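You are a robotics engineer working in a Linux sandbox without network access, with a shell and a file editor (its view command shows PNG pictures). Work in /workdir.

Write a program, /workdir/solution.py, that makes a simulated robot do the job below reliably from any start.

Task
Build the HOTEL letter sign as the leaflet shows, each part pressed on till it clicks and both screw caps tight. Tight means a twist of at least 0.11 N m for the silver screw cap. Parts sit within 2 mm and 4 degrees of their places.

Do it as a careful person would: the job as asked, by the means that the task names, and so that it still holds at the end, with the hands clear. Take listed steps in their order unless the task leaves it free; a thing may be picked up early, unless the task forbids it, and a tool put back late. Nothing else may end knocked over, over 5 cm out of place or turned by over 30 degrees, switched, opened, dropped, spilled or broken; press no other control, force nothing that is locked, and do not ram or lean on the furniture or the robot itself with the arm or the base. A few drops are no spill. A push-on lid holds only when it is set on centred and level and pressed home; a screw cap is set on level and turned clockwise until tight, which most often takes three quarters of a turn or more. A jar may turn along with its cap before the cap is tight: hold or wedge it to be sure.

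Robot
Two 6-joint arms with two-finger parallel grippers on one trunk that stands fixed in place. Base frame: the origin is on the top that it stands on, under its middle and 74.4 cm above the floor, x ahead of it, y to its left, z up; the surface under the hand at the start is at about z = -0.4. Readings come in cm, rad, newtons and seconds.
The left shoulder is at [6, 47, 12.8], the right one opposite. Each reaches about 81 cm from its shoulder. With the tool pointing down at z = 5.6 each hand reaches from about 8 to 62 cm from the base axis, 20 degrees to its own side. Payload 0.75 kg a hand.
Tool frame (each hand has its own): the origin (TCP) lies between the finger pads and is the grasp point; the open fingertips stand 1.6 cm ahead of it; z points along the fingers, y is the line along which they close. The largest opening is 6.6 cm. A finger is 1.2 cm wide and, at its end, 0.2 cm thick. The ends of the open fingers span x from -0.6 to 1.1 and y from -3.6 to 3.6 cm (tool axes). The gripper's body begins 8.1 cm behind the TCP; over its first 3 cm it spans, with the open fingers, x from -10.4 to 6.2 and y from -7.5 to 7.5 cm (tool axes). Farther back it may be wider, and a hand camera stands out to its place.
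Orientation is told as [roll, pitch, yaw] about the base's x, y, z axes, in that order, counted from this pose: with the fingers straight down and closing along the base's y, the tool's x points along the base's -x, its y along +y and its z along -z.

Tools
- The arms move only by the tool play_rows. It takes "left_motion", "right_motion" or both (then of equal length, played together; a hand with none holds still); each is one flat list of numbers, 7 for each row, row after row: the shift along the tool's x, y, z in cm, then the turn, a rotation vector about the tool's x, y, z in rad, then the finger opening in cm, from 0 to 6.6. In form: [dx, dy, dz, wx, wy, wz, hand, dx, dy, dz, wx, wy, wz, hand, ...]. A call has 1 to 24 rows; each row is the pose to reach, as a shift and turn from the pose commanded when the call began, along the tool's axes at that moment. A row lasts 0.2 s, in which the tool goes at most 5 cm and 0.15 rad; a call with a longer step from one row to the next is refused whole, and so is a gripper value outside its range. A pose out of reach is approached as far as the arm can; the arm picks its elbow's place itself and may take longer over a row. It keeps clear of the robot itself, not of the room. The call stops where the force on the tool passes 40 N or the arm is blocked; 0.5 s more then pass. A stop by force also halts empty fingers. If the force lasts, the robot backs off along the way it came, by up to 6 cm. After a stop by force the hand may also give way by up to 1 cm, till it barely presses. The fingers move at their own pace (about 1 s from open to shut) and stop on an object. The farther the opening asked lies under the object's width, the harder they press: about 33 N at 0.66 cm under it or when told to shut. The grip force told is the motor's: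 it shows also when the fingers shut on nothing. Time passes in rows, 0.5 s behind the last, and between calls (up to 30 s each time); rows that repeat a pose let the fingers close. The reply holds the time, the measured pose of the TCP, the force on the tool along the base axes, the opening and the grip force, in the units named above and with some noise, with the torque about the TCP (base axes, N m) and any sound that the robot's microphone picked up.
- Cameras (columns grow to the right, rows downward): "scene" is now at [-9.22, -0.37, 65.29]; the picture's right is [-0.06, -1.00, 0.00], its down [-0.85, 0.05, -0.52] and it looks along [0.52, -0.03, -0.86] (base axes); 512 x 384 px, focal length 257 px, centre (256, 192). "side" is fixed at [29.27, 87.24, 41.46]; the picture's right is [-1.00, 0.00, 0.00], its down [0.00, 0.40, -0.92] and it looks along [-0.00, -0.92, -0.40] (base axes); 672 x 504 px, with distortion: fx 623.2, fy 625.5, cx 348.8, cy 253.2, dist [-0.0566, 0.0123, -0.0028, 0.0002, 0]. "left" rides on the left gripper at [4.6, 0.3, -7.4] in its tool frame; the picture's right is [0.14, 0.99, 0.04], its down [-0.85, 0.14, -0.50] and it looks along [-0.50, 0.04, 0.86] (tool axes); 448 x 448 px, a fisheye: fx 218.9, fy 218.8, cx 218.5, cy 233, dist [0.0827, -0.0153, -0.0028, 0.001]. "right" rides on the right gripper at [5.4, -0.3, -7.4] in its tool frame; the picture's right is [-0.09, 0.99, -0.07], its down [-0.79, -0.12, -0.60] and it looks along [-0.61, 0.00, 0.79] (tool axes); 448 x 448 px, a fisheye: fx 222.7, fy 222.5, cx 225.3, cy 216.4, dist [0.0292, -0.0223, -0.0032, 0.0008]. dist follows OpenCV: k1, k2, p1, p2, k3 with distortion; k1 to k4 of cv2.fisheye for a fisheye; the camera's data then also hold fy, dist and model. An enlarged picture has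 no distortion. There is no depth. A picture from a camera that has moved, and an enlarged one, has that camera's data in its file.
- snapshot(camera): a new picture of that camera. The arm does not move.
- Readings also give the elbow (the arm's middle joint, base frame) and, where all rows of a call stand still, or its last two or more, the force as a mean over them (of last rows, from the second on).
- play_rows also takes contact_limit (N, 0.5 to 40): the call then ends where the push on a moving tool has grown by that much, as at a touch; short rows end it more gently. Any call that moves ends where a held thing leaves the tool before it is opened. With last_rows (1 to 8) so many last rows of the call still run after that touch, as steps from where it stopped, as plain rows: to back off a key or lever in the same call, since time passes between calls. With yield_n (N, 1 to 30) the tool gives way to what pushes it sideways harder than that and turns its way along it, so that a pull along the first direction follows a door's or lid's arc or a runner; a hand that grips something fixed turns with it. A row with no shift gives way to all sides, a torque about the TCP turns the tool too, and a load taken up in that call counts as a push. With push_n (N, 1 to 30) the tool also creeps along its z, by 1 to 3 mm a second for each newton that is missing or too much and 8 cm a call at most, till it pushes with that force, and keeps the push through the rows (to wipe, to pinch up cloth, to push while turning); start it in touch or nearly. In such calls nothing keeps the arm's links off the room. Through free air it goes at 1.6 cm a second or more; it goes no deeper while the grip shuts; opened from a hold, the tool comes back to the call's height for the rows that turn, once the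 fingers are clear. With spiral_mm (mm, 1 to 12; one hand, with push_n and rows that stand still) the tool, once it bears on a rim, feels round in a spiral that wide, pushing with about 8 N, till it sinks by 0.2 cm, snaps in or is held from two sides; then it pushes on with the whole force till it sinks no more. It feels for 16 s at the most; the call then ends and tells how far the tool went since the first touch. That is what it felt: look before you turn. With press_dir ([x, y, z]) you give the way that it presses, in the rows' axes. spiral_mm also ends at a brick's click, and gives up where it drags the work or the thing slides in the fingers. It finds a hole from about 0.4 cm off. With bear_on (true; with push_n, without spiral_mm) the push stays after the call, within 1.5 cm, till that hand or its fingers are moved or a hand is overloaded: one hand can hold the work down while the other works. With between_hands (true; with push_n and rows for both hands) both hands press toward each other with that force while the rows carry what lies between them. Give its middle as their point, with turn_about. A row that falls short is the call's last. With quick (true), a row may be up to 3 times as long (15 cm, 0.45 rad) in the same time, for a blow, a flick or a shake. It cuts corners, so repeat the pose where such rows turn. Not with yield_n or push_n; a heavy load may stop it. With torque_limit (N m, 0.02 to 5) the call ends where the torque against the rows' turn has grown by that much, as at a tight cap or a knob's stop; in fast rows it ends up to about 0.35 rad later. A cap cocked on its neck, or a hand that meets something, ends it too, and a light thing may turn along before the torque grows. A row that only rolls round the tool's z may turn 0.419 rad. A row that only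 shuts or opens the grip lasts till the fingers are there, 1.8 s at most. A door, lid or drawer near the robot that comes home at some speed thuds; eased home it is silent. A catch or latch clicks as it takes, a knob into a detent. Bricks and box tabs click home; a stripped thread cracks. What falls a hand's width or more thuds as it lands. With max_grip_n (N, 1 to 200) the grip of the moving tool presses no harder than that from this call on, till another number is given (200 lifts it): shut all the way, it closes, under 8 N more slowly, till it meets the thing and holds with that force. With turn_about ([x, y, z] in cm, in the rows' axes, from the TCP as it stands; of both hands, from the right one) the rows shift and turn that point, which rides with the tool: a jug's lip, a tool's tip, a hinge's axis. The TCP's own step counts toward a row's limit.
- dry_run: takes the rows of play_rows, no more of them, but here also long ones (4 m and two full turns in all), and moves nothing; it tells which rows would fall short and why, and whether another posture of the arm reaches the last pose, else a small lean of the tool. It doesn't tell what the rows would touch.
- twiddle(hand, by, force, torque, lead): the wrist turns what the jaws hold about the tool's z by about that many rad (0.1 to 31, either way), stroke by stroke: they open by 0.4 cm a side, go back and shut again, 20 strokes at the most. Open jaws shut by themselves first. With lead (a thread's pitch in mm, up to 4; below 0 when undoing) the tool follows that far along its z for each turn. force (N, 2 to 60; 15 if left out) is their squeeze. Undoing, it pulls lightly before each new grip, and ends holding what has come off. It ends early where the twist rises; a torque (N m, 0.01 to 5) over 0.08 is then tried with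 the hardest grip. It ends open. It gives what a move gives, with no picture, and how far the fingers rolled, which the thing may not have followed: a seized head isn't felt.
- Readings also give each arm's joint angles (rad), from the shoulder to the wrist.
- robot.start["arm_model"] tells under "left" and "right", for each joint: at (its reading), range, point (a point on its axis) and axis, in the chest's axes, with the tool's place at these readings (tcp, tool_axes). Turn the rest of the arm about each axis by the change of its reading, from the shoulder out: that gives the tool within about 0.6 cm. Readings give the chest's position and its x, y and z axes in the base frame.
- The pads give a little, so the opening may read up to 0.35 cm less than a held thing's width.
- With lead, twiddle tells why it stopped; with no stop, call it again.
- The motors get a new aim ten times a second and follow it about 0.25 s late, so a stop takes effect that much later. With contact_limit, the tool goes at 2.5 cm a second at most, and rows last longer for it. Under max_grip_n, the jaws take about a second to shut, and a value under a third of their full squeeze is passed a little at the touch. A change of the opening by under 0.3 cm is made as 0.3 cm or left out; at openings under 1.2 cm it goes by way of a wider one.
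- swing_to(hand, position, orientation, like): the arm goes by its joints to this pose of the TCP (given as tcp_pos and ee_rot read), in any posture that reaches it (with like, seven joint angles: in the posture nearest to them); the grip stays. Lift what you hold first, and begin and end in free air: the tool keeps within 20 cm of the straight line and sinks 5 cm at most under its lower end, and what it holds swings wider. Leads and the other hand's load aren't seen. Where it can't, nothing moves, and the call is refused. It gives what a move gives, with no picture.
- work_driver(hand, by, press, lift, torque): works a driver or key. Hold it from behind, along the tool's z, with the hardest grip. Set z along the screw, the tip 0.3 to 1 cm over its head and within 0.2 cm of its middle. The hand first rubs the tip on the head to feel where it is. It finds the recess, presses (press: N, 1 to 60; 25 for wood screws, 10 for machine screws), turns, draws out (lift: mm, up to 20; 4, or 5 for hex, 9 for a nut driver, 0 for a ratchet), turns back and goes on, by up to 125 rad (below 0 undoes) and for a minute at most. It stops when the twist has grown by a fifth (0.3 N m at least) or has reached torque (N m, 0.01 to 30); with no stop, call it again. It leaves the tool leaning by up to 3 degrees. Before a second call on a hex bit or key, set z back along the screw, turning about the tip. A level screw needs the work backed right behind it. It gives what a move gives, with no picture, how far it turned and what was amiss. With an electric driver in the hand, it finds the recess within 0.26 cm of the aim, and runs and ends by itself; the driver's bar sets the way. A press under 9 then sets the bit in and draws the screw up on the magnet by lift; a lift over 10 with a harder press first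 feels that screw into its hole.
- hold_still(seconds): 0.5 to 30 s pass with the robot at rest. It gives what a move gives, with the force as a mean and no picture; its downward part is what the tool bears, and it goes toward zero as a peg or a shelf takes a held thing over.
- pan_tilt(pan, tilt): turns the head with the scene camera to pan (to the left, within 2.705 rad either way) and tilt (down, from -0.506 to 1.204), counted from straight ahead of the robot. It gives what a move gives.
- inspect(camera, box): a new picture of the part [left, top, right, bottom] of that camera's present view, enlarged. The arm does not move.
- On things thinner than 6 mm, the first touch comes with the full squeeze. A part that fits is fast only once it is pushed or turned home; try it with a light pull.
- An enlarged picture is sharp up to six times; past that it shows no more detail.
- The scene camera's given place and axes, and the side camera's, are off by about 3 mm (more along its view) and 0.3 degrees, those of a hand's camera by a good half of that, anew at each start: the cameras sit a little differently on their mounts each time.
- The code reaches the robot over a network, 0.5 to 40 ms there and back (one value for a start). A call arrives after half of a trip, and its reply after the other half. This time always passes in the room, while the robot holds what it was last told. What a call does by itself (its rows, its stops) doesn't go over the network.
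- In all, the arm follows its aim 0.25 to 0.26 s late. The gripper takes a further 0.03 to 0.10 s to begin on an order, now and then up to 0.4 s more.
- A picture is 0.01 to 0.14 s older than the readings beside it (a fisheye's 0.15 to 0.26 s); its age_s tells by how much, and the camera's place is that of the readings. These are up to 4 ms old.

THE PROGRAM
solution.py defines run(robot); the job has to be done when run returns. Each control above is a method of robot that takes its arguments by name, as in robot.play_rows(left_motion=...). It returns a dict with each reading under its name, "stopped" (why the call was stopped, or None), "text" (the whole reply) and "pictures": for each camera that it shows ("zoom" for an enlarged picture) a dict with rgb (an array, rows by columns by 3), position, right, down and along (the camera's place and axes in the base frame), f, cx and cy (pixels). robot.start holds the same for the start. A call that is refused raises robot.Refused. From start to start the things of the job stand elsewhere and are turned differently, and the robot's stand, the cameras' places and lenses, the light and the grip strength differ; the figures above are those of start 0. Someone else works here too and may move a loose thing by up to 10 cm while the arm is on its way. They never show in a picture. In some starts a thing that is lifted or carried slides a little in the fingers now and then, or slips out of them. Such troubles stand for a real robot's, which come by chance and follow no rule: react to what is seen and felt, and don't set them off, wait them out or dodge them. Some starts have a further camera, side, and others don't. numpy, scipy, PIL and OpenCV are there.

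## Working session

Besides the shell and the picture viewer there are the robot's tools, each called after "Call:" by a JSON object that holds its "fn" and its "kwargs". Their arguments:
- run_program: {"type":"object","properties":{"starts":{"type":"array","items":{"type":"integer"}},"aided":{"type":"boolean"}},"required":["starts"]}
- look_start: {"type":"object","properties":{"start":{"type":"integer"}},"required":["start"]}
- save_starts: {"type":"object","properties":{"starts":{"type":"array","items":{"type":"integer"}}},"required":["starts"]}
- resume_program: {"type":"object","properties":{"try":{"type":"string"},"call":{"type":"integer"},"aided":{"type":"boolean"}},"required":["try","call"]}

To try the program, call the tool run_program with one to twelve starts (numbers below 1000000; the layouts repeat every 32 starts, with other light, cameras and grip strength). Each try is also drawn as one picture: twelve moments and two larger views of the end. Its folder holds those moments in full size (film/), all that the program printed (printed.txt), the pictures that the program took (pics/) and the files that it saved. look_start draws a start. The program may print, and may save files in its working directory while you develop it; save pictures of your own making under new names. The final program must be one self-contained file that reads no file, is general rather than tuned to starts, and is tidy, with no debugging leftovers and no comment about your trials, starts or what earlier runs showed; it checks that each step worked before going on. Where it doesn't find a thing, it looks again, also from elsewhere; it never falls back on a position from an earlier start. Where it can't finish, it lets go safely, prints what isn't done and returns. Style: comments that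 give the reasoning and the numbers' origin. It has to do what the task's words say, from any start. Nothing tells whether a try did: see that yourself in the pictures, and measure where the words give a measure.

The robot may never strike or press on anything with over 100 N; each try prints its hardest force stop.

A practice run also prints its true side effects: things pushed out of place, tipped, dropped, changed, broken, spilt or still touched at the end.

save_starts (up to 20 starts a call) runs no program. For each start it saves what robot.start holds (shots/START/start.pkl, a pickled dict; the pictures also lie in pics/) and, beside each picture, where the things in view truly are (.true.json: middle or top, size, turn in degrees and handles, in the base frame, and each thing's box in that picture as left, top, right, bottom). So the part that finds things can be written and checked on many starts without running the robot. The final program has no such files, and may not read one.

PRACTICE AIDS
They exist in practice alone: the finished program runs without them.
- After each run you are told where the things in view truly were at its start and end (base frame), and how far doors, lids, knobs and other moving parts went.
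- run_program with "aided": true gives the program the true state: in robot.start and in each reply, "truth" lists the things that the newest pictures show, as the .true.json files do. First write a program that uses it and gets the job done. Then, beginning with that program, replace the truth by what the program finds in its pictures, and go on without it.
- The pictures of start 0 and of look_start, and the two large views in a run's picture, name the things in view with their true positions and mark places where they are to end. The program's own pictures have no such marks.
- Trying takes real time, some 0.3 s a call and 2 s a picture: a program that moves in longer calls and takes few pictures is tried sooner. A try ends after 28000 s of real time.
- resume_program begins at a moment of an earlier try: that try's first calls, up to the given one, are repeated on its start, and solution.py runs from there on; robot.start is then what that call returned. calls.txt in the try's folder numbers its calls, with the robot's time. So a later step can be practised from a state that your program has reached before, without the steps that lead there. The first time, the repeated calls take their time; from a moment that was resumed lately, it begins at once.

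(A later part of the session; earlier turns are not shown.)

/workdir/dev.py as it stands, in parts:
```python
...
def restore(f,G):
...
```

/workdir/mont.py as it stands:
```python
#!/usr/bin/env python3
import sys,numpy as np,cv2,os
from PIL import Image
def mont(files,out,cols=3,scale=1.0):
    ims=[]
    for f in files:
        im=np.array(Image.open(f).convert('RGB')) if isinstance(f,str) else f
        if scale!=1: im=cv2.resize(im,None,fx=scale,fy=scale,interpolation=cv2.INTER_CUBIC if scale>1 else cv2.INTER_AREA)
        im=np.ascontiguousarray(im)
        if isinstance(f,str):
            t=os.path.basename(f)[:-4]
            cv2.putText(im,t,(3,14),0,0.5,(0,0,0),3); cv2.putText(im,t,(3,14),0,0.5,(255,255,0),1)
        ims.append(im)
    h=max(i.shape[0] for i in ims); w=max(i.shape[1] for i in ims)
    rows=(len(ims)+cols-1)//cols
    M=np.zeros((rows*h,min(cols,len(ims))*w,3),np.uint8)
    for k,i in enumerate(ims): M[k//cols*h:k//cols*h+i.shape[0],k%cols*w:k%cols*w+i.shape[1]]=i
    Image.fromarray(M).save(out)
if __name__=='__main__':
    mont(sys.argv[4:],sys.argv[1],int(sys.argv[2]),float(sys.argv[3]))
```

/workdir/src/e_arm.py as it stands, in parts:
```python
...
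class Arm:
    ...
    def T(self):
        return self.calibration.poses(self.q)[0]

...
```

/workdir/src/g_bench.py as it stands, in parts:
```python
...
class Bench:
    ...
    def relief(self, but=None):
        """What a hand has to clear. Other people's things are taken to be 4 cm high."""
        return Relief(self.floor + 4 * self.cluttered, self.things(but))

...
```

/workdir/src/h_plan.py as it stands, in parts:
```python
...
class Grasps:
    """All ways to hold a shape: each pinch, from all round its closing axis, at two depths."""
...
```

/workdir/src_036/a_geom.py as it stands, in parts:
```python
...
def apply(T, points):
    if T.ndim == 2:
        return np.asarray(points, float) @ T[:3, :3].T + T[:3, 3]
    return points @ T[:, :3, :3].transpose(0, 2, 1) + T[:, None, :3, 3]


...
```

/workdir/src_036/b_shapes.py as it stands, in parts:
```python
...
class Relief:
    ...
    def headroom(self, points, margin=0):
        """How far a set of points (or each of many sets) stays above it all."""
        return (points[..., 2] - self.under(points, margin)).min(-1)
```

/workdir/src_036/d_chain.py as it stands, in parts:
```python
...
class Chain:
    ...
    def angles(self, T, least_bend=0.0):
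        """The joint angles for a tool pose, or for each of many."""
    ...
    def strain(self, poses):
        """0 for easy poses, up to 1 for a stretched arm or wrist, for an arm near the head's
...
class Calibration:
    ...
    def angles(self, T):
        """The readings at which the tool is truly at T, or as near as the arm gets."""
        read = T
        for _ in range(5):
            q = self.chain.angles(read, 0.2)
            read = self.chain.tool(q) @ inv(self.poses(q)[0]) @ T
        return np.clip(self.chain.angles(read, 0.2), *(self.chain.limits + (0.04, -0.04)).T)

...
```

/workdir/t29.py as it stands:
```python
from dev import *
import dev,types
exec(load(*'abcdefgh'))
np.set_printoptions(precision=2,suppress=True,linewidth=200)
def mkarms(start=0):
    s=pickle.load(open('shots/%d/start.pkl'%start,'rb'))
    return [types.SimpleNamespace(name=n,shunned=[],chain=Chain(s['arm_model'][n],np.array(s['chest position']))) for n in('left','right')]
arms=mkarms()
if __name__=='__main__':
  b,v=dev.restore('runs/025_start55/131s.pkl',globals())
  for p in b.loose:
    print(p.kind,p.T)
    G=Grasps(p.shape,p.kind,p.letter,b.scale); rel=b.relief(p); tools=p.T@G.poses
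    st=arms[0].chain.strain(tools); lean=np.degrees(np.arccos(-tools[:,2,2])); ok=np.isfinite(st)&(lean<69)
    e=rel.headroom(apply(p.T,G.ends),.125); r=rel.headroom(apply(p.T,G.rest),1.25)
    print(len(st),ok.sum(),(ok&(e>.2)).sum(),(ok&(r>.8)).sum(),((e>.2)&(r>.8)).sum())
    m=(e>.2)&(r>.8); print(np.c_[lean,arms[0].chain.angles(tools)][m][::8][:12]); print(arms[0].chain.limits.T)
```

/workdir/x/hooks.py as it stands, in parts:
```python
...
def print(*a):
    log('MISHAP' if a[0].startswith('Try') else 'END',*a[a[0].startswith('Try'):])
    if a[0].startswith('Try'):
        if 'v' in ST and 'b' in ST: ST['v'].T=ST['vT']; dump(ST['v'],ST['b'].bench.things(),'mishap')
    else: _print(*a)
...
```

```bash
cd /workdir && cat src/h_plan.py; ./lg 041_start138 'MOVE|MISHAP|SURVEY|part ' | cut -c1-150 | sed -n '/^ 54/,/^ 9[0-9][0-9]/p' | head -30
```

```text
# --------------------------------------------------------------------------
# Planning grasps. A part that no single grasp brings to its seat, because it
# lies on its side or on the other arm's half, is set down and taken anew.
# --------------------------------------------------------------------------

SLACK = 0.8                                        # how much wider than the part the fingers open
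REGRASP_COST = 2.5                                 # on the scale of Grasps.costs
EARLY_RELEASE = 0.35                               # a brick let go this far from upright rights itself


def seats_of(bench, kind, i):
    """Where the i-th part of a kind belongs: all poses that look alike."""
    s, base = SIZE, bench.plate
    if kind == "face":
        base = next(part for part in bench.seated if (part.kind, part.letter) == ("block", LETTERS[i]))
    place = dict(module=(slot_x(i), s["row_y"], s["module_z"] / 2 - s["slot_z"]),
                 block=((i - 2) * s["pitch"], s["row_y"], s["block_z"] / 2),
                 face=(0, 0, (s["block_z"] + s["face_z"]) / 2),
                 bar=(0, s["groove_y"], s["bar_z"] / 2 - s["groove_z"]),
                 cap=((2 * i - 1) * s["stud_x"], s["stud_y"], s["cap_z"] / 2))[kind]
    ways = 8 if kind == "cap" else 1 if kind in ("block", "face") and LETTERS[i] in "TEL" else 2
    return [base.T @ flat(*np.multiply(place, bench.scale), np.pi * (2 * k / ways + (kind == "bar") / 2))
            for k in range(ways)]


def pinches(kind, letter):
    """Pairs of faces to grip: the middle's x and y, the direction between them, their distance."""
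    s, (X, Y, Z) = SIZE, np.eye(3)
    if kind == "cap":
        return [(0, 0, x * X + y * Y, 2 * s["cap_r"]) for x, y in circle(0, 0, 1, 18)[:9]]
    if kind == "module":
        return ([(0, 0, Y, 2 * s["module_y"]), (0, 0, Z, s["module_z"])]
                + [(0, y, X, 2 * s["module_x"]) for y in (-1.1, 0, 1.1)])
    if kind == "bar":
        return [(0, y, way, width) for y in (-6.2, -2.2, 2.2, 6.2)
                for way, width in ((X, 2 * s["bar_x"]), (Z, s["bar_z"]))]
    stem, beam, wide = s["stem"], s["beam"], 2 * s["letter_x"]
    x, y = (wide - stem) / 2, s["letter_y"] - beam / 2
    return dict(
        H=[(0, k, X, wide) for k in (-y, 0, y)] + [(j, k, X, stem) for j in (-x, x) for k in (-2.5, 2.5)]
        + [(0, 0, Y, beam)],
        O=[(0, k, X, wide) for k in (-1.6, 0, 1.6)] + [(j, 0, X, stem) for j in (-x, x)]
        + [(0, k, Y, beam) for k in (-y, y)],
        T=[(0, 0, X, stem), (0, -2.5, X, stem), (0, y, X, wide), (-2.2, y, Y, beam), (2.2, y, Y, beam)],
        E=[((s["e_beam"] - wide / 2) / 2, 0, X, s["e_beam"] + wide / 2), (0, y, X, wide), (0, -y, X, wide)]
        + [(0.7, k, Y, beam) for k in (-y, 0, y)],
        L=[(-x, -0.4, X, stem), (-x, 2.5, X, stem), (0, -y, X, wide), (0.7, -y, Y, beam)])[letter]


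@functools.lru_cache(None)
class Grasps:
    """All ways to hold a shape: each pinch, from all round its closing axis, at two depths."""

    # How far the fingertips reach past the part's middle. They have to stay
    # some 3 mm above what the part lies on or sinks into.
    DEPTHS = dict(module=(-0.1, -0.28), block=(0.1, -0.45), face=(0.15, 0.0), bar=(0.05, -0.15),
                  cap=(0.1, -0.2))

    def __init__(self, shape, kind, letter, scale):
        # A cap is to be turned, so it is held near the tool's axis.
        tip, rows = TIP - (0.1 * (kind == "cap"), 0, 0), []
        for x, y, way, width in pinches(kind, letter):
            middle, width = scale * np.array([x, y, 0]), scale * width
            ends, rest = hand_points(width + SLACK)
            first = -UP if way[2] == 0 else np.cross(way, (0, 1, 0))
            for angle, closing, (shallow, depth) in itertools.product(
                    np.radians(np.arange(0, 360, 10)), (way, -way), enumerate(self.DEPTHS[kind])):
                ahead = apply(pose(turn=angle * way), first)
                G = pose(middle + depth * ahead, np.c_[np.cross(closing, ahead), closing, ahead]) @ pose(-tip)
                room = shape.distance(apply(G, ends)).min()
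                if room > 0.1 and shape.distance(apply(G, rest)).min() > 1:
                    out_of_view = apply(inv(G), shape.corners)[:, 0].max() > 8.5
                    rows.append((G, width, norm(middle), 0.3 * (shallow + out_of_view) + ramp(room, 0.3, 0.1),
                                 apply(G, ends), apply(G, rest)))
        self.kind = kind
        self.poses, self.widths, self.offsets, self.flaws, self.ends, self.rest = map(np.array, zip(*rows))

    def costs(self, T, relief, arms, seating=False):
        """How awkward each arm and grasp is with the part at T; infinite if impossible."""
        tools = T @ self.poses
        lean = np.arccos(np.clip(-tools[:, 2, 2], -1, 1))
        costs, some = np.full((len(arms), len(tools)), np.inf), lean < 1.2
        for cost, arm in zip(costs, arms):
            cost[some] = arm.chain.strain(tools[some])
            for shunned in arm.shunned:
                cost += 1.5 * ramp(norm(((tools - shunned) * [6, 6, 6, 1]).reshape(-1, 16)), 8, 3)
        some = np.isfinite(costs).any(0)
        ends, rest = apply(T, self.ends[some]), apply(T, self.rest[some])
        blocked = (relief.headroom(ends, 0.125) < 0.2) | (relief.headroom(rest, 1.25) < 0.8)
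        costs[:, some] += (np.where(blocked, np.inf, 0) + 0.6 * (relief.headroom(ends, 0.375) < 0.2)
                           + ramp(relief.headroom(rest, 2.5), 2.5, 0.5))
        if seating:
            # A leaning hand is pushed aside as it bears down; a part held off its
            # middle tips, and a module held by its ends rolls.
            costs += 50 * lean ** 2 + 0.45 * self.offsets + (self.kind == "module") * (self.widths > 3)
            costs[:, (lean > 0.1) & (self.kind == "cap")] = np.inf
        return costs + self.flaws + 1.5 * lean ** 2 + 0.15 * self.offsets


def stable_turns(shape):
    """The ways a shape can stand, each with its height as a multiple of its footing."""
    for side in SIDES:
        corners = apply(side, shape.corners)
        foot = corners[corners[:, 2] < corners[:, 2].min() + 0.01]
        footing = min(foot[:, :2].max(0).min(), -foot[:, :2].min(0).max())
        if -foot[0, 2] < 9 * footing:
            yield side, -foot[0, 2] / footing


def free_places(part, relief, level):
    """Poses on flat, free ground, mostly between the arms, with a cost for tall ones."""
    rng, places = np.random.default_rng(0), []
    ways = list(stable_turns(part.shape))
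    for side, tallness in ways[:1] if tilt_of(part.T) < 0.7 else ways:
        half = abs(apply(side, part.shape.corners)).max(0)
        patch = np.mgrid[-1:1:12j, -1:1:12j, 0:1].reshape(3, -1).T * (half + 0.6)
        found = []
        for x, y, yaw in rng.uniform((8, -1, -np.pi), (50, 1, np.pi), (3000, 3)):
            T = flat(x, 10 * y + 25 * y ** 5, 0, yaw)
            heights = relief.under(apply(T, patch))
            if np.ptp(heights) < 0.05 and heights[0] < level + 1.5:
                found.append((raised(T, heights[0] + half[2]) @ side, 8 * ramp(tallness, 1.5, 3)))
                if len(found) == (200 if tilt_of(part.T) < 0.7 else 70):
                    break
        places += found
    return places


Move = collections.namedtuple("Move", "part arm grasp width target last cost")


def opening_for(move, relief):
    """An opening that leaves the fingers as much room on their outside as on their inside."""
    slack = SLACK
    while slack < 1.8:
        ends = apply(move.grasp, hand_points(move.width + 2 * slack - 0.4)[0])
        if (move.part.shape.distance(ends).min() < 0.1
                or relief.headroom(apply(move.part.T, ends), 0.125) < 0.15):
            break
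        slack += 0.2
    return min(move.width + slack, WIDEST)


def pressing_pose(arm, part, seat, scale):
    """The upright hand with its fingertips on top of a seated part: strain, pose, opening."""
    # The two tips press on either side of the part's middle, clear of a block's pegs.
    # Even on a module they are apart: pressed 2 mm off its middle, it tips and doesn't click.
    x = SIZE["letter_x"] - SIZE["stem"] / 2
    spots = dict(H=((-x, 0), (x, 0)), O=((-x, 0), (x, 0)), E=((-x, 0), (1.05, 0)), L=((-1.4, 1.9), (0.85, -2.85)))
    a, b = scale * np.array(spots.get(part.letter, ((-0.27, 0), (0.27, 0))))
    top = seat @ flat(*(a + b) / 2, part.shape.half[2], np.arctan2(*(b - a)[::-1]))
    poses = np.array([top @ pose(turn=spun("z", yaw) @ DOWN) @ pose(-TIP) for yaw in (-np.pi / 2, np.pi / 2)])
    strain = arm.chain.strain(poses)
    return strain.min(), poses[strain.argmin()], norm(b - a)


def seating_costs(bench, arms, part, seats, relief):
    """For each seat pose, arm and grasp. The arm has to be able to press there, too."""
    grasps = Grasps(part.shape, part.kind, part.letter, bench.scale)
    strain = [[2 * pressing_pose(arm, part, seats[0], bench.scale)[0]] for arm in arms]
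    return np.array([grasps.costs(T, relief, arms, True) for T in seats]) + strain


def direct_cost(bench, arms, part, seats):
    grasps, relief = Grasps(part.shape, part.kind, part.letter, bench.scale), bench.relief(part)
    return (grasps.costs(part.T, relief, arms) + seating_costs(bench, arms, part, seats, relief)).min()


def plan(bench, arms, part, seats, take=None):
    """The first move, if any, on a part's cheapest way to its seat or, with no seat, aside."""
    grasps, relief = Grasps(part.shape, part.kind, part.letter, bench.scale), bench.relief(part)
    take = grasps.costs(part.T, relief, arms) if take is None else take
    if seats:
        targets, onward = list(seats), seating_costs(bench, arms, part, seats, relief)
    else:
        targets = [T for T, tall in free_places(part, relief, bench.level) if not tall
                   and bench.plate.distance(T[:3, 3]) > 4 and norm((T - part.T)[:3, 3]) > 8]
        # Chance has a say, so that a part doesn't go to and fro between two bad places.
        onward = np.reshape([grasps.costs(T, relief, arms) + np.random.rand() for T in targets],
                            (-1, *take.shape))
    if not targets:
        return []
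    if seats and (take + onward).min() > REGRASP_COST:
        puts, retakes = [], []
        for T, extra in free_places(part, relief, bench.level):
            retake = grasps.costs(T, relief, arms)
            rolls = part.kind == "module" and abs(T[2, 2]) > 0.9 > abs(part.T[2, 2]) + 0.2
            for angle in (0, -EARLY_RELEASE, EARLY_RELEASE) if rolls else (0,):
                early = T @ pose(turn=(0, angle, 0))
                targets.append(raised(early, 0.25 * bool(angle) - relief.headroom(apply(early, part.shape.corners))))
                puts.append(grasps.costs(targets[-1], relief, arms) + 0.4 if angle else retake)
                retakes.append(retake + extra + REGRASP_COST)
        finish = onward
        for _ in range(3 if puts else 0):
            rest = (np.array(retakes) + onward.min(0)).min((1, 2), keepdims=True)
            onward = np.vstack([finish, puts + rest])
    total = take + onward
    k, a, g = np.unravel_index(total.argmin(), total.shape)
    if np.isfinite(total[k, a, g]):
        return [Move(part, arms[a], grasps.poses[g], grasps.widths[g], targets[k], k < len(seats), total.min())]
    return []


def plan_hand_over(bench, arms, part, seats):
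    """The two moves that roll a bar by a quarter turn: one hand passes it to the other,
    each leaning 45 degrees to its own side. One hand alone can't lean far enough."""
    grasps, relief = Grasps(part.shape, part.kind, part.letter, bench.scale), bench.relief(part)
    take, by_end, options = grasps.costs(part.T, relief, arms), grasps.offsets > 4, []
    for x, yaw, quarters in itertools.product((34, 42), (-np.pi / 2, np.pi / 2), range(4)):
        T = rolled(flat(x, 0, 0, yaw), quarters + 0.5)
        T = raised(T, 3 - relief.headroom(part.at(T).points(), 2.5))
        there = grasps.costs(T, relief, arms)
        there[np.outer((1, -1), (T @ grasps.poses)[:, 1, 2]) > -0.6] = np.inf
        for a, arm in enumerate(arms):
            # One hand holds an end, if possible the first. The second doesn't come from underneath.
            first = take[a] + there[a] + 3 * ~by_end
            g = first.argmin()
            second = np.where((by_end != by_end[g]) & (grasps.poses[:, 2, 2] < 0.5), there, np.inf)
            second[a] = np.inf
            options.append((Move(part, arm, grasps.poses[g], grasps.widths[g], T, False,
                                 first[g] + second.min()), second))
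    first, second = min(options, key=lambda option: option[0].cost)
    if not np.isfinite(first.cost):
        return []
    then = plan(bench, arms, part, seats, second) or plan(bench, arms, part, [], second)
    return then and [first, *then]


def next_moves(bench, arms, part, seats):
    """The moves up to the next letting go; none if there is no way."""
    if part.kind == "bar" and seats:
        # Its top and its bottom look alike: until a press has told, either may be the top.
        ways = [rolled(part.T, quarters) for quarters in ((0,) if part.tops[0] else (0, 2))]
        for part.T in sorted(ways, key=tilt_of):
            moves = (plan if tilt_of(part.T) < np.pi / 4 else plan_hand_over)(bench, arms, part, seats)
            if moves:
                break
    else:
        moves = plan(bench, arms, part, seats)
    # A part that is hemmed in is moved aside, or else one of its neighbours.
    gaps = {other: part.distance(other.points()).min() for other in bench.loose}
    for other in sorted(gaps, key=gaps.get):
        if not moves and gaps[other] < 4:
            moves = plan(bench, arms, other, [])
    return moves
 549 MOVE block T left [53.98 22.24 1.42] -> [41.45 -6.52 1.5] stage lean 19 30 w 1.76 cost 4.0 wall 838
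 553 #60 look .93/130 [-.04 -.05 .26] part .00 [.15 .49 .12 -0 .03 -.01] 
 553 MISHAP the part isn't where it was
 560 #61 SURVEY missing [] scale .927 [27.51 -5.79 1.5]
 560 MOVE block L left [37.05 23.96 1.52] -> [15.62 -.61 .71] stage lean 0 0 w 1.76 cost 4.6 wall 858
 572 #62 look .91/393 [.03 -.05 -.01] part .99 [.05 .02 -0 0 -0 -0] 
 591 MOVE block L right [15.63 -.47 .71] -> [28.57 -20.27 2.52] seat lean 0 0 w 1.76 cost 1.5 wall 887
 601 #65 look .96/617 [.04 -.07 .02] part .94 [-.01 -.15 .02 -0 -0 -0] 
 636 MOVE block E left [39.77 10.9 1.52] -> [15.14 1.55 .71] stage lean 0 0 w 4.64 cost 3.0 wall 939
 644 #71 look .95/316 [.08 .06 -.05] part .88 [.02 .04 .01 -0 0 -0] 
 666 MOVE block E right [15.12 1.66 .71] -> [28.69 -13.04 2.52] seat lean 0 0 w 4.64 cost .3 wall 967
 676 #74 look .97/526 [.04 .03 .03] part .94 [-.02 -.12 .03 -0 0 0] 
 712 MISHAP there is no way to grasp the block
 719 #80 SURVEY missing [] scale .927 [27.49 -5.79 1.5]
 719 MISHAP there is no way to grasp the block
 719 #81 SURVEY missing [('block' 'T')] scale .927 [27.49 -5.79 1.5]
 719 #82 SURVEY missing [('block' 'T')] scale .927 [27.49 -5.79 1.5]
 762 #84 SURVEY missing [('block' 'T')] scale .927 [27.49 -5.79 1.5]
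 770 #86 SURVEY missing [('block' 'T')] scale .927 [27.49 -5.79 1.5]
 776 #87 look .88/594 [-.01 .09 -.04] part .65 [-.24 .54 -.26 -.8 .02 .15] 
 776 #88 SURVEY missing [] scale .927 [27.49 -5.79 1.5]
 776 MISHAP there is no way to grasp the block
 790 #89 SURVEY missing [('block' 'T')] scale .927 [27.49 -5.79 1.5]
 790 #90 SURVEY missing [('block' 'T')] scale .927 [27.49 -5.79 1.5]
 824 #92 SURVEY missing [('block' 'T')] scale .927 [27.49 -5.79 1.5]
 835 #94 SURVEY missing [('block' 'T')] scale .927 [27.49 -5.79 1.5]
 842 #96 SURVEY missing [('block' 'T')] scale .927 [27.49 -5.79 1.5]
 850 #97 look .93/1147 [-.04 -.02 -.03] part .48 [.01 -0 .04 -0 -0 -0] 
 850 #98 SURVEY missing [('block' 'T')] scale .927 [27.49 -5.79 1.5]
 859 #100 SURVEY missing [('block' 'T')] scale .927 [27.49 -5.79 1.5]
```

```bash
cd /workdir && cat > t51.py <<'EOF'
from t29 import *
import t29,sys
b,v=dev.restore('runs/%s.pkl'%sys.argv[1],vars(t29))
print(arms[0].chain.shoulder,arms[0].chain.links)
for p in b.loose:
    if p.kind!=sys.argv[2]: continue
    print(p.kind,p.letter,p.T)
    G=Grasps(p.shape,p.kind,p.letter,b.scale); rel=b.relief(p); tools=p.T@G.poses
    for a in arms:
        st=a.chain.strain(tools); lean=np.degrees(np.arccos(-tools[:,2,2].clip(-1,1))); ok=np.isfinite(st)&(lean<69)
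        e=rel.headroom(apply(p.T,G.ends),.125); r=rel.headroom(apply(p.T,G.rest),1.25)
        print(a.name,len(st),ok.sum(),(ok&(e>.2)).sum(),(ok&(r>.8)).sum(),((e>.2)&(r>.8)).sum())
        print(np.c_[lean,G.widths,st,e,r,a.chain.angles(tools)][ok][:14])
EOF
python3 t51.py 041_start130/040s module; python3 t51.py 041_start138/080s block; cat crop; python3 - <<'EOF'
import cv2,numpy as np
a=cv2.imread('/workdir/runs/041_start138/080survey.jpg'); b=cv2.imread('/workdir/runs/041_start130/040survey.jpg'); print(a.shape)
cv2.imwrite('/workdir/v/a.png',np.vstack([a[:520,300:1500],b[:520,300:1500]]))
EOF
```

```text
[ 5.99 46.99 12.81] [30.59 30.   19.97]
module  [[-0.   -1.    0.07 53.44]
 [ 0.    0.07  1.   -0.34]
 [-1.    0.    0.    1.06]
 [ 0.    0.    0.    1.  ]]
left 720 22 10 0 10
[[ 39.98   3.71   0.95  -2.03 -12.98  -0.6    1.26   0.47  -0.67   1.11  -1.89]
 [ 39.98   3.71   0.91  -1.9  -12.86  -0.6    1.25   0.48  -0.67   1.11  -1.89]
 [ 49.98   3.71   0.26  -2.89 -15.5   -0.56   1.22   0.64  -0.92   1.01  -1.65]
 [ 49.98   3.71   0.25  -2.79 -15.39  -0.56   1.21   0.65  -0.92   1.01  -1.65]
 [ 49.98   3.71   0.32  -2.26 -11.26  -0.57   1.22   0.62  -0.91   1.02   1.46]
 [ 49.98   3.71   0.3   -2.16 -11.16  -0.57   1.22   0.63  -0.91   1.02   1.47]
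 [ 59.98   3.71   0.09  -4.01 -17.91  -0.53   1.23   0.74  -1.19   0.99  -1.42]
 [ 59.98   3.71   0.08  -3.93 -17.84  -0.53   1.22   0.75  -1.19   0.99  -1.41]
 [ 59.98   3.71   0.11  -3.09 -13.25  -0.53   1.22   0.73  -1.18   0.99   1.7 ]
 [ 59.98   3.71   0.1   -3.02 -13.17  -0.53   1.22   0.73  -1.18   0.99   1.71]
 [ 59.98   1.25   0.07   0.18  -4.    -1.01   1.13   0.91   1.27   0.82  -1.75]
 [ 59.98   1.25   0.07   0.27  -3.91  -1.01   1.13   0.92   1.28   0.82  -1.75]
 [ 59.98   1.25   0.05   0.18  -6.38  -1.01   1.14   0.93   1.29   0.82   1.36]
 [ 59.98   1.25   0.05   0.27  -6.29  -1.02   1.13   0.93   1.29   0.82   1.36]]
right 720 25 11 0 10
[[ 60.02   3.71   0.07  -1.2   -8.48   0.55   1.12   0.93   1.28   0.83  -1.77]
 [ 60.02   3.71   0.07  -1.1   -8.38   0.55   1.12   0.94   1.28   0.83  -1.78]
 [ 60.02   3.71   0.05  -1.83 -12.3    0.54   1.12   0.95   1.3    0.83   1.34]
 [ 60.02   3.71   0.05  -1.73 -12.2    0.54   1.12   0.96   1.3    0.83   1.34]
 [ 50.02   3.71   0.06  -0.42  -6.51   0.58   1.12   0.83   0.96   0.84  -1.46]
 [ 50.02   3.71   0.06  -0.29  -6.39   0.58   1.11   0.84   0.96   0.84  -1.47]
 [ 50.02   3.71   0.07  -0.96  -9.56   0.57   1.11   0.85   0.98   0.83   1.65]
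 [ 50.02   3.71   0.07  -0.83  -9.44   0.57   1.11   0.86   0.98   0.84   1.65]
 [ 40.02   3.71   0.2    0.05  -4.63   0.62   1.16   0.66   0.66   0.95  -1.17]
 [ 40.02   3.71   0.19   0.2   -4.48   0.62   1.15   0.67   0.66   0.95  -1.18]
 [ 40.02   3.71   0.16  -0.18  -7.03   0.61   1.14   0.7    0.67   0.93   1.94]
 [ 40.02   3.71   0.15  -0.04  -6.88   0.61   1.14   0.71   0.67   0.93   1.94]
 [ 30.02   3.71   1.08   0.35  -4.6    0.65   1.23   0.45   0.43   1.13   2.17]
 [ 59.98   1.25   0.07   0.18  -4.     1.03   1.19   0.78  -1.2    0.97   1.73]]
[ 5.99 46.99 12.81] [30.59 30.   19.97]
block T [[-0.52  0.86  0.   62.89]
 [-0.86 -0.52 -0.   18.41]
 [ 0.   -0.    1.    0.72]
 [ 0.    0.    0.    1.  ]]
left 528 16 12 0 6
[[ 19.97   1.76   0.16   0.77 -24.32  -0.46   1.1    0.66  -0.04   1.03   0.1 ]
 [ 19.97   1.76   0.14   1.28 -23.81  -0.46   1.09   0.67  -0.04   1.04   0.1 ]
 [ 29.97   1.76   0.04   0.69  -9.02  -0.45   0.97   0.96  -0.07   0.69   0.14]
 [ 29.97   1.76   0.03   1.17  -8.11  -0.45   0.95   0.98  -0.07   0.69   0.14]
 [ 39.97   1.76   0.93   0.63  -3.86  -0.44   0.9    1.17  -0.17   0.38   0.24]
 [ 39.97   1.76   0.93   1.05  -3.    -0.44   0.88   1.19  -0.17   0.38   0.24]
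 [  9.97   1.76   0.75   0.85 -25.7   -0.46   1.17   0.5   -0.02   1.3    0.09]
 [  9.97   1.76   0.74   1.39 -25.16  -0.46   1.16   0.5   -0.02   1.31   0.09]
 [ 19.97   1.76   0.     0.77 -10.02  -0.45   0.99   0.86  -0.04   0.94   0.11]
 [ 19.97   1.76   0.     1.28  -9.07  -0.45   0.98   0.87  -0.04   0.94   0.11]
 [ 29.97   1.76   0.24   0.69  -4.66  -0.45   0.89   1.11  -0.08   0.62   0.15]
 [ 29.97   1.76   0.23   1.17  -3.74  -0.45   0.87   1.13  -0.08   0.62   0.15]
 [ 29.97   5.19   0.05 -17.13 -23.33  -0.46   1.09   0.73  -0.06   0.8    0.12]
 [ 29.97   5.19   0.03 -15.61 -22.85  -0.45   1.07   0.75  -0.06   0.8    0.12]]
right 528 0 0 0 6
[]
#!/usr/bin/env python3
# crop RUN n n n ... : montage of the middles of dumped hand views
import sys,glob,cv2,numpy as np
sys.path.insert(0,'/workdir'); from mont import mont
ims=[]
for a in sys.argv[1:]:
    if '_' in a: d=a; continue
    f=glob.glob('/workdir/runs/%s/%03d*.jpg'%(d,int(a)))[0]; im=cv2.imread(f)[...,::-1]
    im=np.ascontiguousarray(im[170:630,220:680]); cv2.putText(im,f.split('/')[-1][:-4],(3,16),0,.6,(0,255,0),2); ims.append(im)
mont(ims,'/workdir/v/a.png',3 if len(ims)<7 else 4,1 if len(ims)<7 else .75)
(832, 1902, 3)
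```

View /workdir/v/a.png

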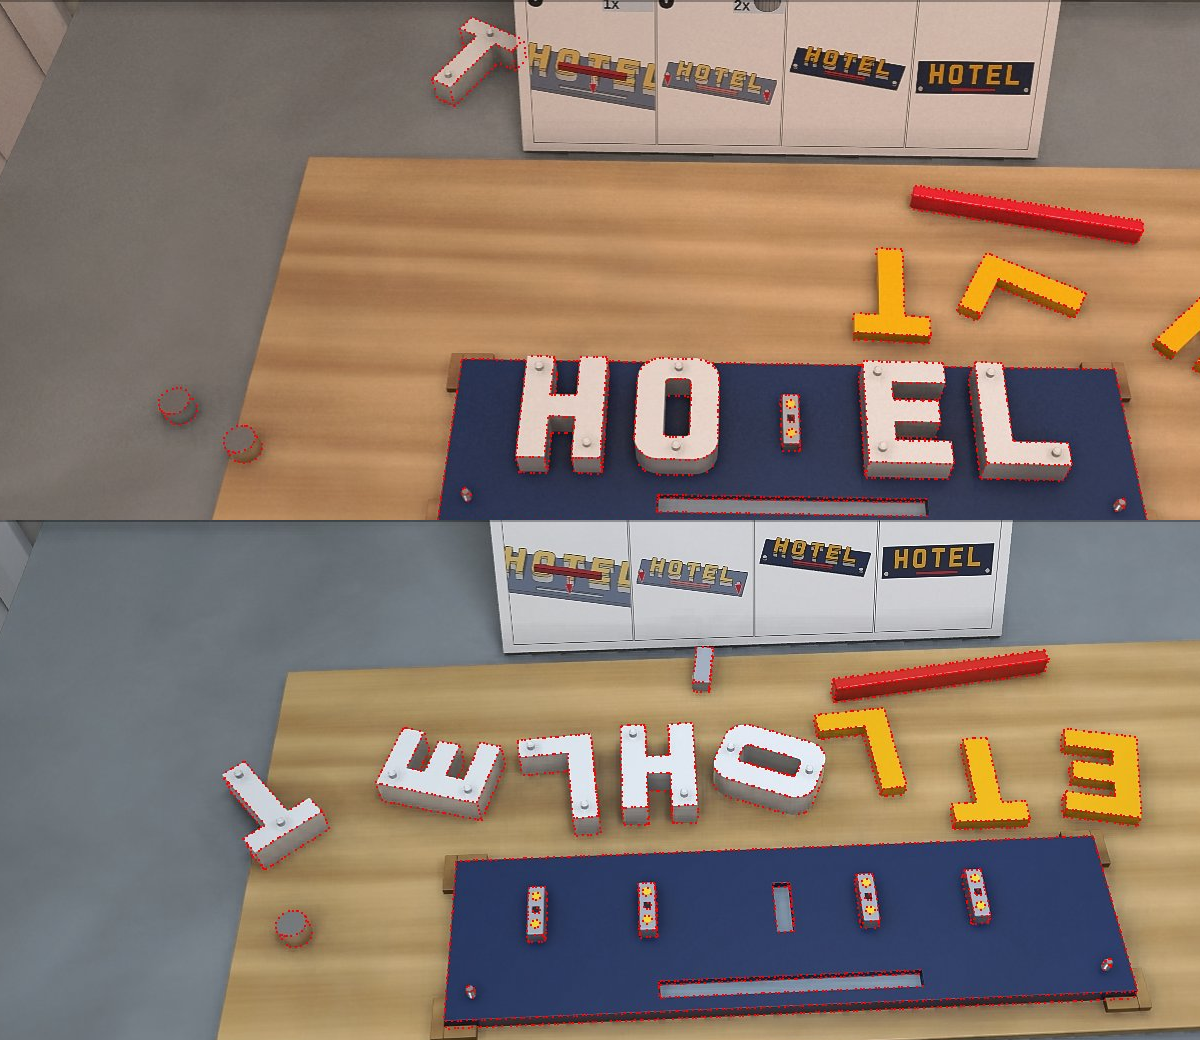

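```bash
cd /workdir && sed -n '/^def surroundings/,/^def [a-r]/p' src/b_shapes.py; sed -n '/^class Relief/,$p' src/b_shapes.py | head -70; sed -n '/^SIZE/,/^$/p' src/b_shapes.py; ls runs/041_start130/film; ls runs/041_start138 | sed -n '/^080/,/^099/p' | tr '\n' ' '
```

```text
class Relief:
    """The height of the bench and of what stands on it, on a grid."""

    CELL, CORNER, CELLS = 0.125, np.array([-10, -70]), np.array([680, 1120])

    def __init__(self, heights, bodies):
        self.heights = np.array(np.broadcast_to(heights, self.CELLS), np.float32)
        self.widened = {0: self.heights}
        for body in bodies:
            xs, ys = self._cells(apply(body.T, body.shape.corners))
            for x in range(xs.min(), xs.max() + 1, 20):
                patch = np.s_[x:min(x + 20, xs.max() + 1), ys.min():ys.max() + 1]
                tops = 40 - 50 * body.entry(self.points(40, patch), -50 * UP)
                self.heights[patch] = np.maximum(self.heights[patch], tops)

    @classmethod
    def points(cls, z, patch=np.s_[:680, :1120]):
        x, y = np.mgrid[patch] * cls.CELL + cls.CORNER[:, None, None]
        return np.dstack([x, y, np.full_like(x, z)])

    def _cells(self, points):
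        return tuple(np.clip(((points[..., k] - self.CORNER[k]) / self.CELL + 0.5).astype(int),
                             0, self.CELLS[k] - 1) for k in (0, 1))

    def under(self, points, margin=0):
        """The greatest height within the margin of each point."""
        if margin not in self.widened:
            n = round(margin / self.CELL)
            disc = np.uint8(np.hypot(*np.mgrid[-n:n + 1, -n:n + 1]) < n + 0.3)
            self.widened[margin] = cv2.dilate(self.heights, disc)
        return self.widened[margin][self._cells(points)]

    def headroom(self, points, margin=0):
        """How far a set of points (or each of many sets) stays above it all."""
        return (points[..., 2] - self.under(points, margin)).min(-1)
SIZE = dict(
    plate_x=23.5, plate_y=6.5, plate_z=1.1,        # half length, half width, thickness
    pitch=7.8, row_y=1.4, groove_y=-4.8,           # letter spacing; letter and bar lines
    play=0.03, slot_z=0.46, groove_z=0.46,         # the recesses' clearance and depths
    stud_x=21.75, stud_y=-4.6, stud_r=0.27, stud_z=0.86,
    letter_x=2.8, letter_y=4.0,                    # half width, half height
    stem=1.9, beam=1.7, e_beam=2.2,                # stroke widths; end of the E's middle beam
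    o_outer=1.6, o_inner=0.35,                     # the O's corner radii
    block_z=2.2, face_z=1.0,
    peg_y=3.05, peg_r=0.3, peg_z=0.5,
    module_x=0.6, module_y=2.0, module_z=1.35,
    led_y=1.15, led_r=0.33, led_z=0.09, chip=0.23,
    bar_x=0.6, bar_y=9.0, bar_z=1.7, module_bevel=0.1, bar_bevel=0.18,
    cap_r=1.065, cap_z=1.5,                        # of its flat top, which is what shows
    mat_x=38.89, mat_front=-8.83, mat_back=27.02, mat_z=0.85,
    leaflet_x=21.6, leaflet_y=27.4, leaflet_lean=0.52,
)
LETTERS = "HOTEL"
OUTER, INNER, SMOOTH, PRINTED = range(4)           # kinds of edges

00_0s.png
01_127s.png
02_445s.png
03_736s.png
04_1017s.png
05_1229s.png
06_1480s.png
07_1667s.png
08_1756s.png
09_1952s.png
10_2183s.png
11_2248s.png
080mishap.jpg 080s.pkl 080survey.jpg 081s.pkl 081survey.jpg 082s.pkl 082survey.jpg 084s.pkl 084survey.jpg 086s.pkl 086survey.jpg 087.pkl 087sight.jpg 088mishap.jpg 088s.pkl 088survey.jpg 089s.pkl 089survey.jpg 090s.pkl 090survey.jpg 092s.pkl 092survey.jpg 094s.pkl 094survey.jpg 096s.pkl 096survey.jpg 097.pkl 097sight.jpg 098s.pkl 098survey.jpg 100s.pkl 100survey.jpg 102s.pkl 102survey.jpg 104s.pkl 104survey.jpg 105.pkl 105sight.jpg 106mishap.jpg 106s.pkl 106survey.jpg 107s.pkl 107survey.jpg 108s.pkl 108survey.jpg 110s.pkl 110survey.jpg 112s.pkl 112survey.jpg 114s.pkl 114survey.jpg 115.pkl 115sight.jpg 116s.pkl 116survey.jpg 118s.pkl 118survey.jpg 120s.pkl 120survey.jpg 122s.pkl 122survey.jpg 123.pkl 123sight.jpg 124s.pkl 124survey.jpg 125.pkl 125mishap.jpg 125sight.jpg 126s.pkl 126survey.jpg 127s.pkl 127survey.jpg 129s.pkl 129survey.jpg 131s.pkl 131survey.jpg 133s.pkl 133survey.jpg 134.pkl 134sight.jpg 135s.pkl 135survey.jpg 137s.pkl 137survey.jpg 139s.pkl 139survey.jpg 141s.pkl 141survey.jpg 142.pkl 142sight.jpg 143s.pkl 143survey.jpg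 144.pkl 144mishap.jpg 144sight.jpg 145s.pkl 145survey.jpg 146s.pkl 146survey.jpg 148s.pkl 148survey.jpg 150s.pkl 150survey.jpg 152s.pkl 152survey.jpg 153.pkl 153sight.jpg 154s.pkl 154survey.jpg 156s.pkl 156survey.jpg 158s.pkl 158survey.jpg 160s.pkl 160survey.jpg 162mishap.jpg 162s.pkl 162survey.jpg 163mishap.jpg 163s.pkl 163survey.jpg 164mishap.jpg 164s.pkl 164survey.jpg 165s.pkl 165survey.jpg 166s.pkl 166survey.jpg 168s.pkl 168survey.jpg 170s.pkl 170survey.jpg 172s.pkl 172survey.jpg 173.pkl 173sight.jpg 174s.pkl 174survey.jpg 176s.pkl 176survey.jpg 178s.pkl 178survey.jpg 180s.pkl 180survey.jpg 181.pkl 181sight.jpg 182s.pkl 182survey.jpg 183.pkl 183sight.jpg 184.pkl 184sight.jpg 185mishap.jpg 186s.pkl 186survey.jpg 187s.pkl 187survey.jpg 189s.pkl 189survey.jpg 191s.pkl 191survey.jpg 193s.pkl 193survey.jpg 194.pkl 194sight.jpg 195mishap.jpg 195s.pkl 195survey.jpg 196s.pkl 196survey.jpg 197s.pkl 197survey.jpg 199s.pkl 199survey.jpg 201s.pkl 201survey.jpg 203s.pkl 203survey.jpg 205s.pkl 205survey.jpg 207s.pkl 207survey.jpg 209s.pkl 209survey.jpg 211s.pkl 211survey.jpg 212.pkl 212sight.jpg 213mishap.jpg 213s.pkl 213survey.jpg 214s.pkl 214survey.jpg 215s.pkl 215survey.jpg 217s.pkl 217survey.jpg 219s.pkl 219survey.jpg 221s.pkl 221survey.jpg 222.pkl 222sight.jpg 223mishap.jpg 223s.pkl 223survey.jpg 224s.pkl 224survey.jpg 225s.pkl 225survey.jpg 227s.pkl 227survey.jpg 229s.pkl 229survey.jpg 230.pkl 230sight.jpg 231s.pkl 231survey.jpg 232.pkl 232sight.jpg 233s.pkl 233survey.jpg 235s.pkl 235survey.jpg 237s.pkl 237survey.jpg 239s.pkl 239survey.jpg 240.pkl 240sight.jpg 241mishap.jpg 241s.pkl 241survey.jpg 242mishap.jpg 242s.pkl 242survey.jpg 243mishap.jpg 243s.pkl 243survey.jpg 244s.pkl 244survey.jpg 245s.pkl 245survey.jpg 247s.pkl 247survey.jpg 249s.pkl 249survey.jpg 251s.pkl 251survey.jpg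 252.pkl 252sight.jpg 253s.pkl 253survey.jpg 255s.pkl 255survey.jpg 257s.pkl 257survey.jpg 259s.pkl 259survey.jpg 260.pkl 260sight.jpg 261s.pkl 261survey.jpg 262.pkl 262mishap.jpg 262sight.jpg 263s.pkl 263survey.jpg 264s.pkl 264survey.jpg 266s.pkl 266survey.jpg 268s.pkl 268survey.jpg 270s.pkl 270survey.jpg 271.pkl 271sight.jpg 272s.pkl 272survey.jpg 274s.pkl 274survey.jpg 276s.pkl 276survey.jpg 278s.pkl 278survey.jpg 279.pkl 279sight.jpg 280mishap.jpg 280s.pkl 280survey.jpg 281s.pkl 281survey.jpg 282s.pkl 282survey.jpg 284s.pkl 284survey.jpg 286s.pkl 286survey.jpg 288s.pkl 288survey.jpg 289.pkl 289sight.jpg 290mishap.jpg 290s.pkl 290survey.jpg 291s.pkl 291survey.jpg 292s.pkl 292survey.jpg 294s.pkl 294survey.jpg 296s.pkl 296survey.jpg 298s.pkl 298survey.jpg 299.pkl 299sight.jpg 300mishap.jpg 300s.pkl 300survey.jpg 301s.pkl 301survey.jpg 302s.pkl 302survey.jpg 304s.pkl 304survey.jpg 306s.pkl 306survey.jpg 308s.pkl 308survey.jpg 309.pkl 309sight.jpg 310mishap.jpg 310s.pkl 310survey.jpg 311s.pkl 311survey.jpg 312s.pkl 312survey.jpg 314s.pkl 314survey.jpg 316s.pkl 316survey.jpg 318s.pkl 318survey.jpg 320s.pkl 320survey.jpg 322s.pkl 322survey.jpg 324s.pkl 324survey.jpg 326s.pkl 326survey.jpg 327.pkl 327sight.jpg 328mishap.jpg 328s.pkl 328survey.jpg 329mishap.jpg 329s.pkl 329survey.jpg 330mishap.jpg 330s.pkl 330survey.jpg 331s.pkl 331survey.jpg 332s.pkl 332survey.jpg 334s.pkl 334survey.jpg 336s.pkl 336survey.jpg 338s.pkl 338survey.jpg 339.pkl 339sight.jpg 340mishap.jpg 340s.pkl 340survey.jpg 341s.pkl 341survey.jpg 342s.pkl 342survey.jpg 344s.pkl 344survey.jpg 346s.pkl 346survey.jpg 348s.pkl 348survey.jpg 349.pkl 349sight.jpg 350s.pkl 350survey.jpg 352s.pkl 352survey.jpg 354s.pkl 354survey.jpg 356s.pkl 356survey.jpg 357.pkl 357sight.jpg 358mishap.jpg 358s.pkl 358survey.jpg 359s.pkl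 359survey.jpg 360s.pkl 360survey.jpg 362s.pkl 362survey.jpg 364s.pkl 364survey.jpg 366s.pkl 366survey.jpg 367.pkl 367sight.jpg 368mishap.jpg 368s.pkl 368survey.jpg 369s.pkl 369survey.jpg 370s.pkl 370survey.jpg 372s.pkl 372survey.jpg 374s.pkl 374survey.jpg 376s.pkl 376survey.jpg 377.pkl 377sight.jpg 378s.pkl 378survey.jpg 380s.pkl 380survey.jpg 382s.pkl 382survey.jpg 383.pkl 383sight.jpg 384s.pkl 384survey.jpg 385.pkl 385sight.jpg 386mishap.jpg 386s.pkl 386survey.jpg 387mishap.jpg 387s.pkl 387survey.jpg 388mishap.jpg 388s.pkl 388survey.jpg 389s.pkl 389survey.jpg 390s.pkl 390survey.jpg 392s.pkl 392survey.jpg 394s.pkl 394survey.jpg 396s.pkl 396survey.jpg 397.pkl 397sight.jpg 398mishap.jpg 398s.pkl 398survey.jpg 399s.pkl 399survey.jpg 400s.pkl 400survey.jpg 402s.pkl 402survey.jpg 404s.pkl 404survey.jpg 406s.pkl 406survey.jpg 407.pkl 407sight.jpg 408s.pkl 408survey.jpg calls.txt film film.png log.txt pics printed.txt settle.txt solution.py 
```

```bash
cd /workdir && grep -h -A22 '^def surroundings' src/*.py; python3 mont.py v/a.png 2 1.3 runs/041_start138/pics/000_s*.png runs/041_start130/pics/000_s*.png
```

```text
def surroundings(plate, scale):
    """Boxes round the table, the wall behind it, the leaflet, the head's pole and the arms' feet."""
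    def solid(T, *sides):
        return Body(Shape(1).box(*sides).done(), T, "room")
    table = raised(plate, -(SIZE["plate_z"] + SIZE["mat_z"]) * scale)
    leaflet = plate @ pose((0, SIZE["leaflet_y"] * scale, -1.3), (-SIZE["leaflet_lean"], 0, 0))
    x = SIZE["leaflet_x"] * scale
    things = [solid(table, -120, 120, -60, 80, -5, 0), solid(table, -120, 120, 45, 80, 0, 38),
              solid(leaflet, -x, x, 0, 8, -5, 31),
              solid(pose(), -6, 5.5, -5.5, 5.5, -2, 3), solid(pose(), -12, 2.5, -3, 3, 0, 20)]
    # A foot is a thin octagon, 20 cm across, with a turret of 14 cm on it. The
    # shoulder above that always turns its narrow side to the hand.
    for side, (x, y) in itertools.product((-47, 47), ((10.2, 4.6), (7.4, 7.4), (4.6, 10.2))):
        things += [solid(pose((6, side, 0)), *np.multiply((-x, x, -y, y), share), -2, top)
                   for share, top in ((1, 0.4), (0.68, 8), (0.35, 18))]
    return things


def tints(rgb, grey):
    """How much (0 to 1) colours look like each kind of part, given the table's grey.

    In logarithms, green over blue is 0.2 to 0.4 on the mat and above 0.65 on a
    face; red over green is above 0.8 on the bar; red over blue is about 0.5 on
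```

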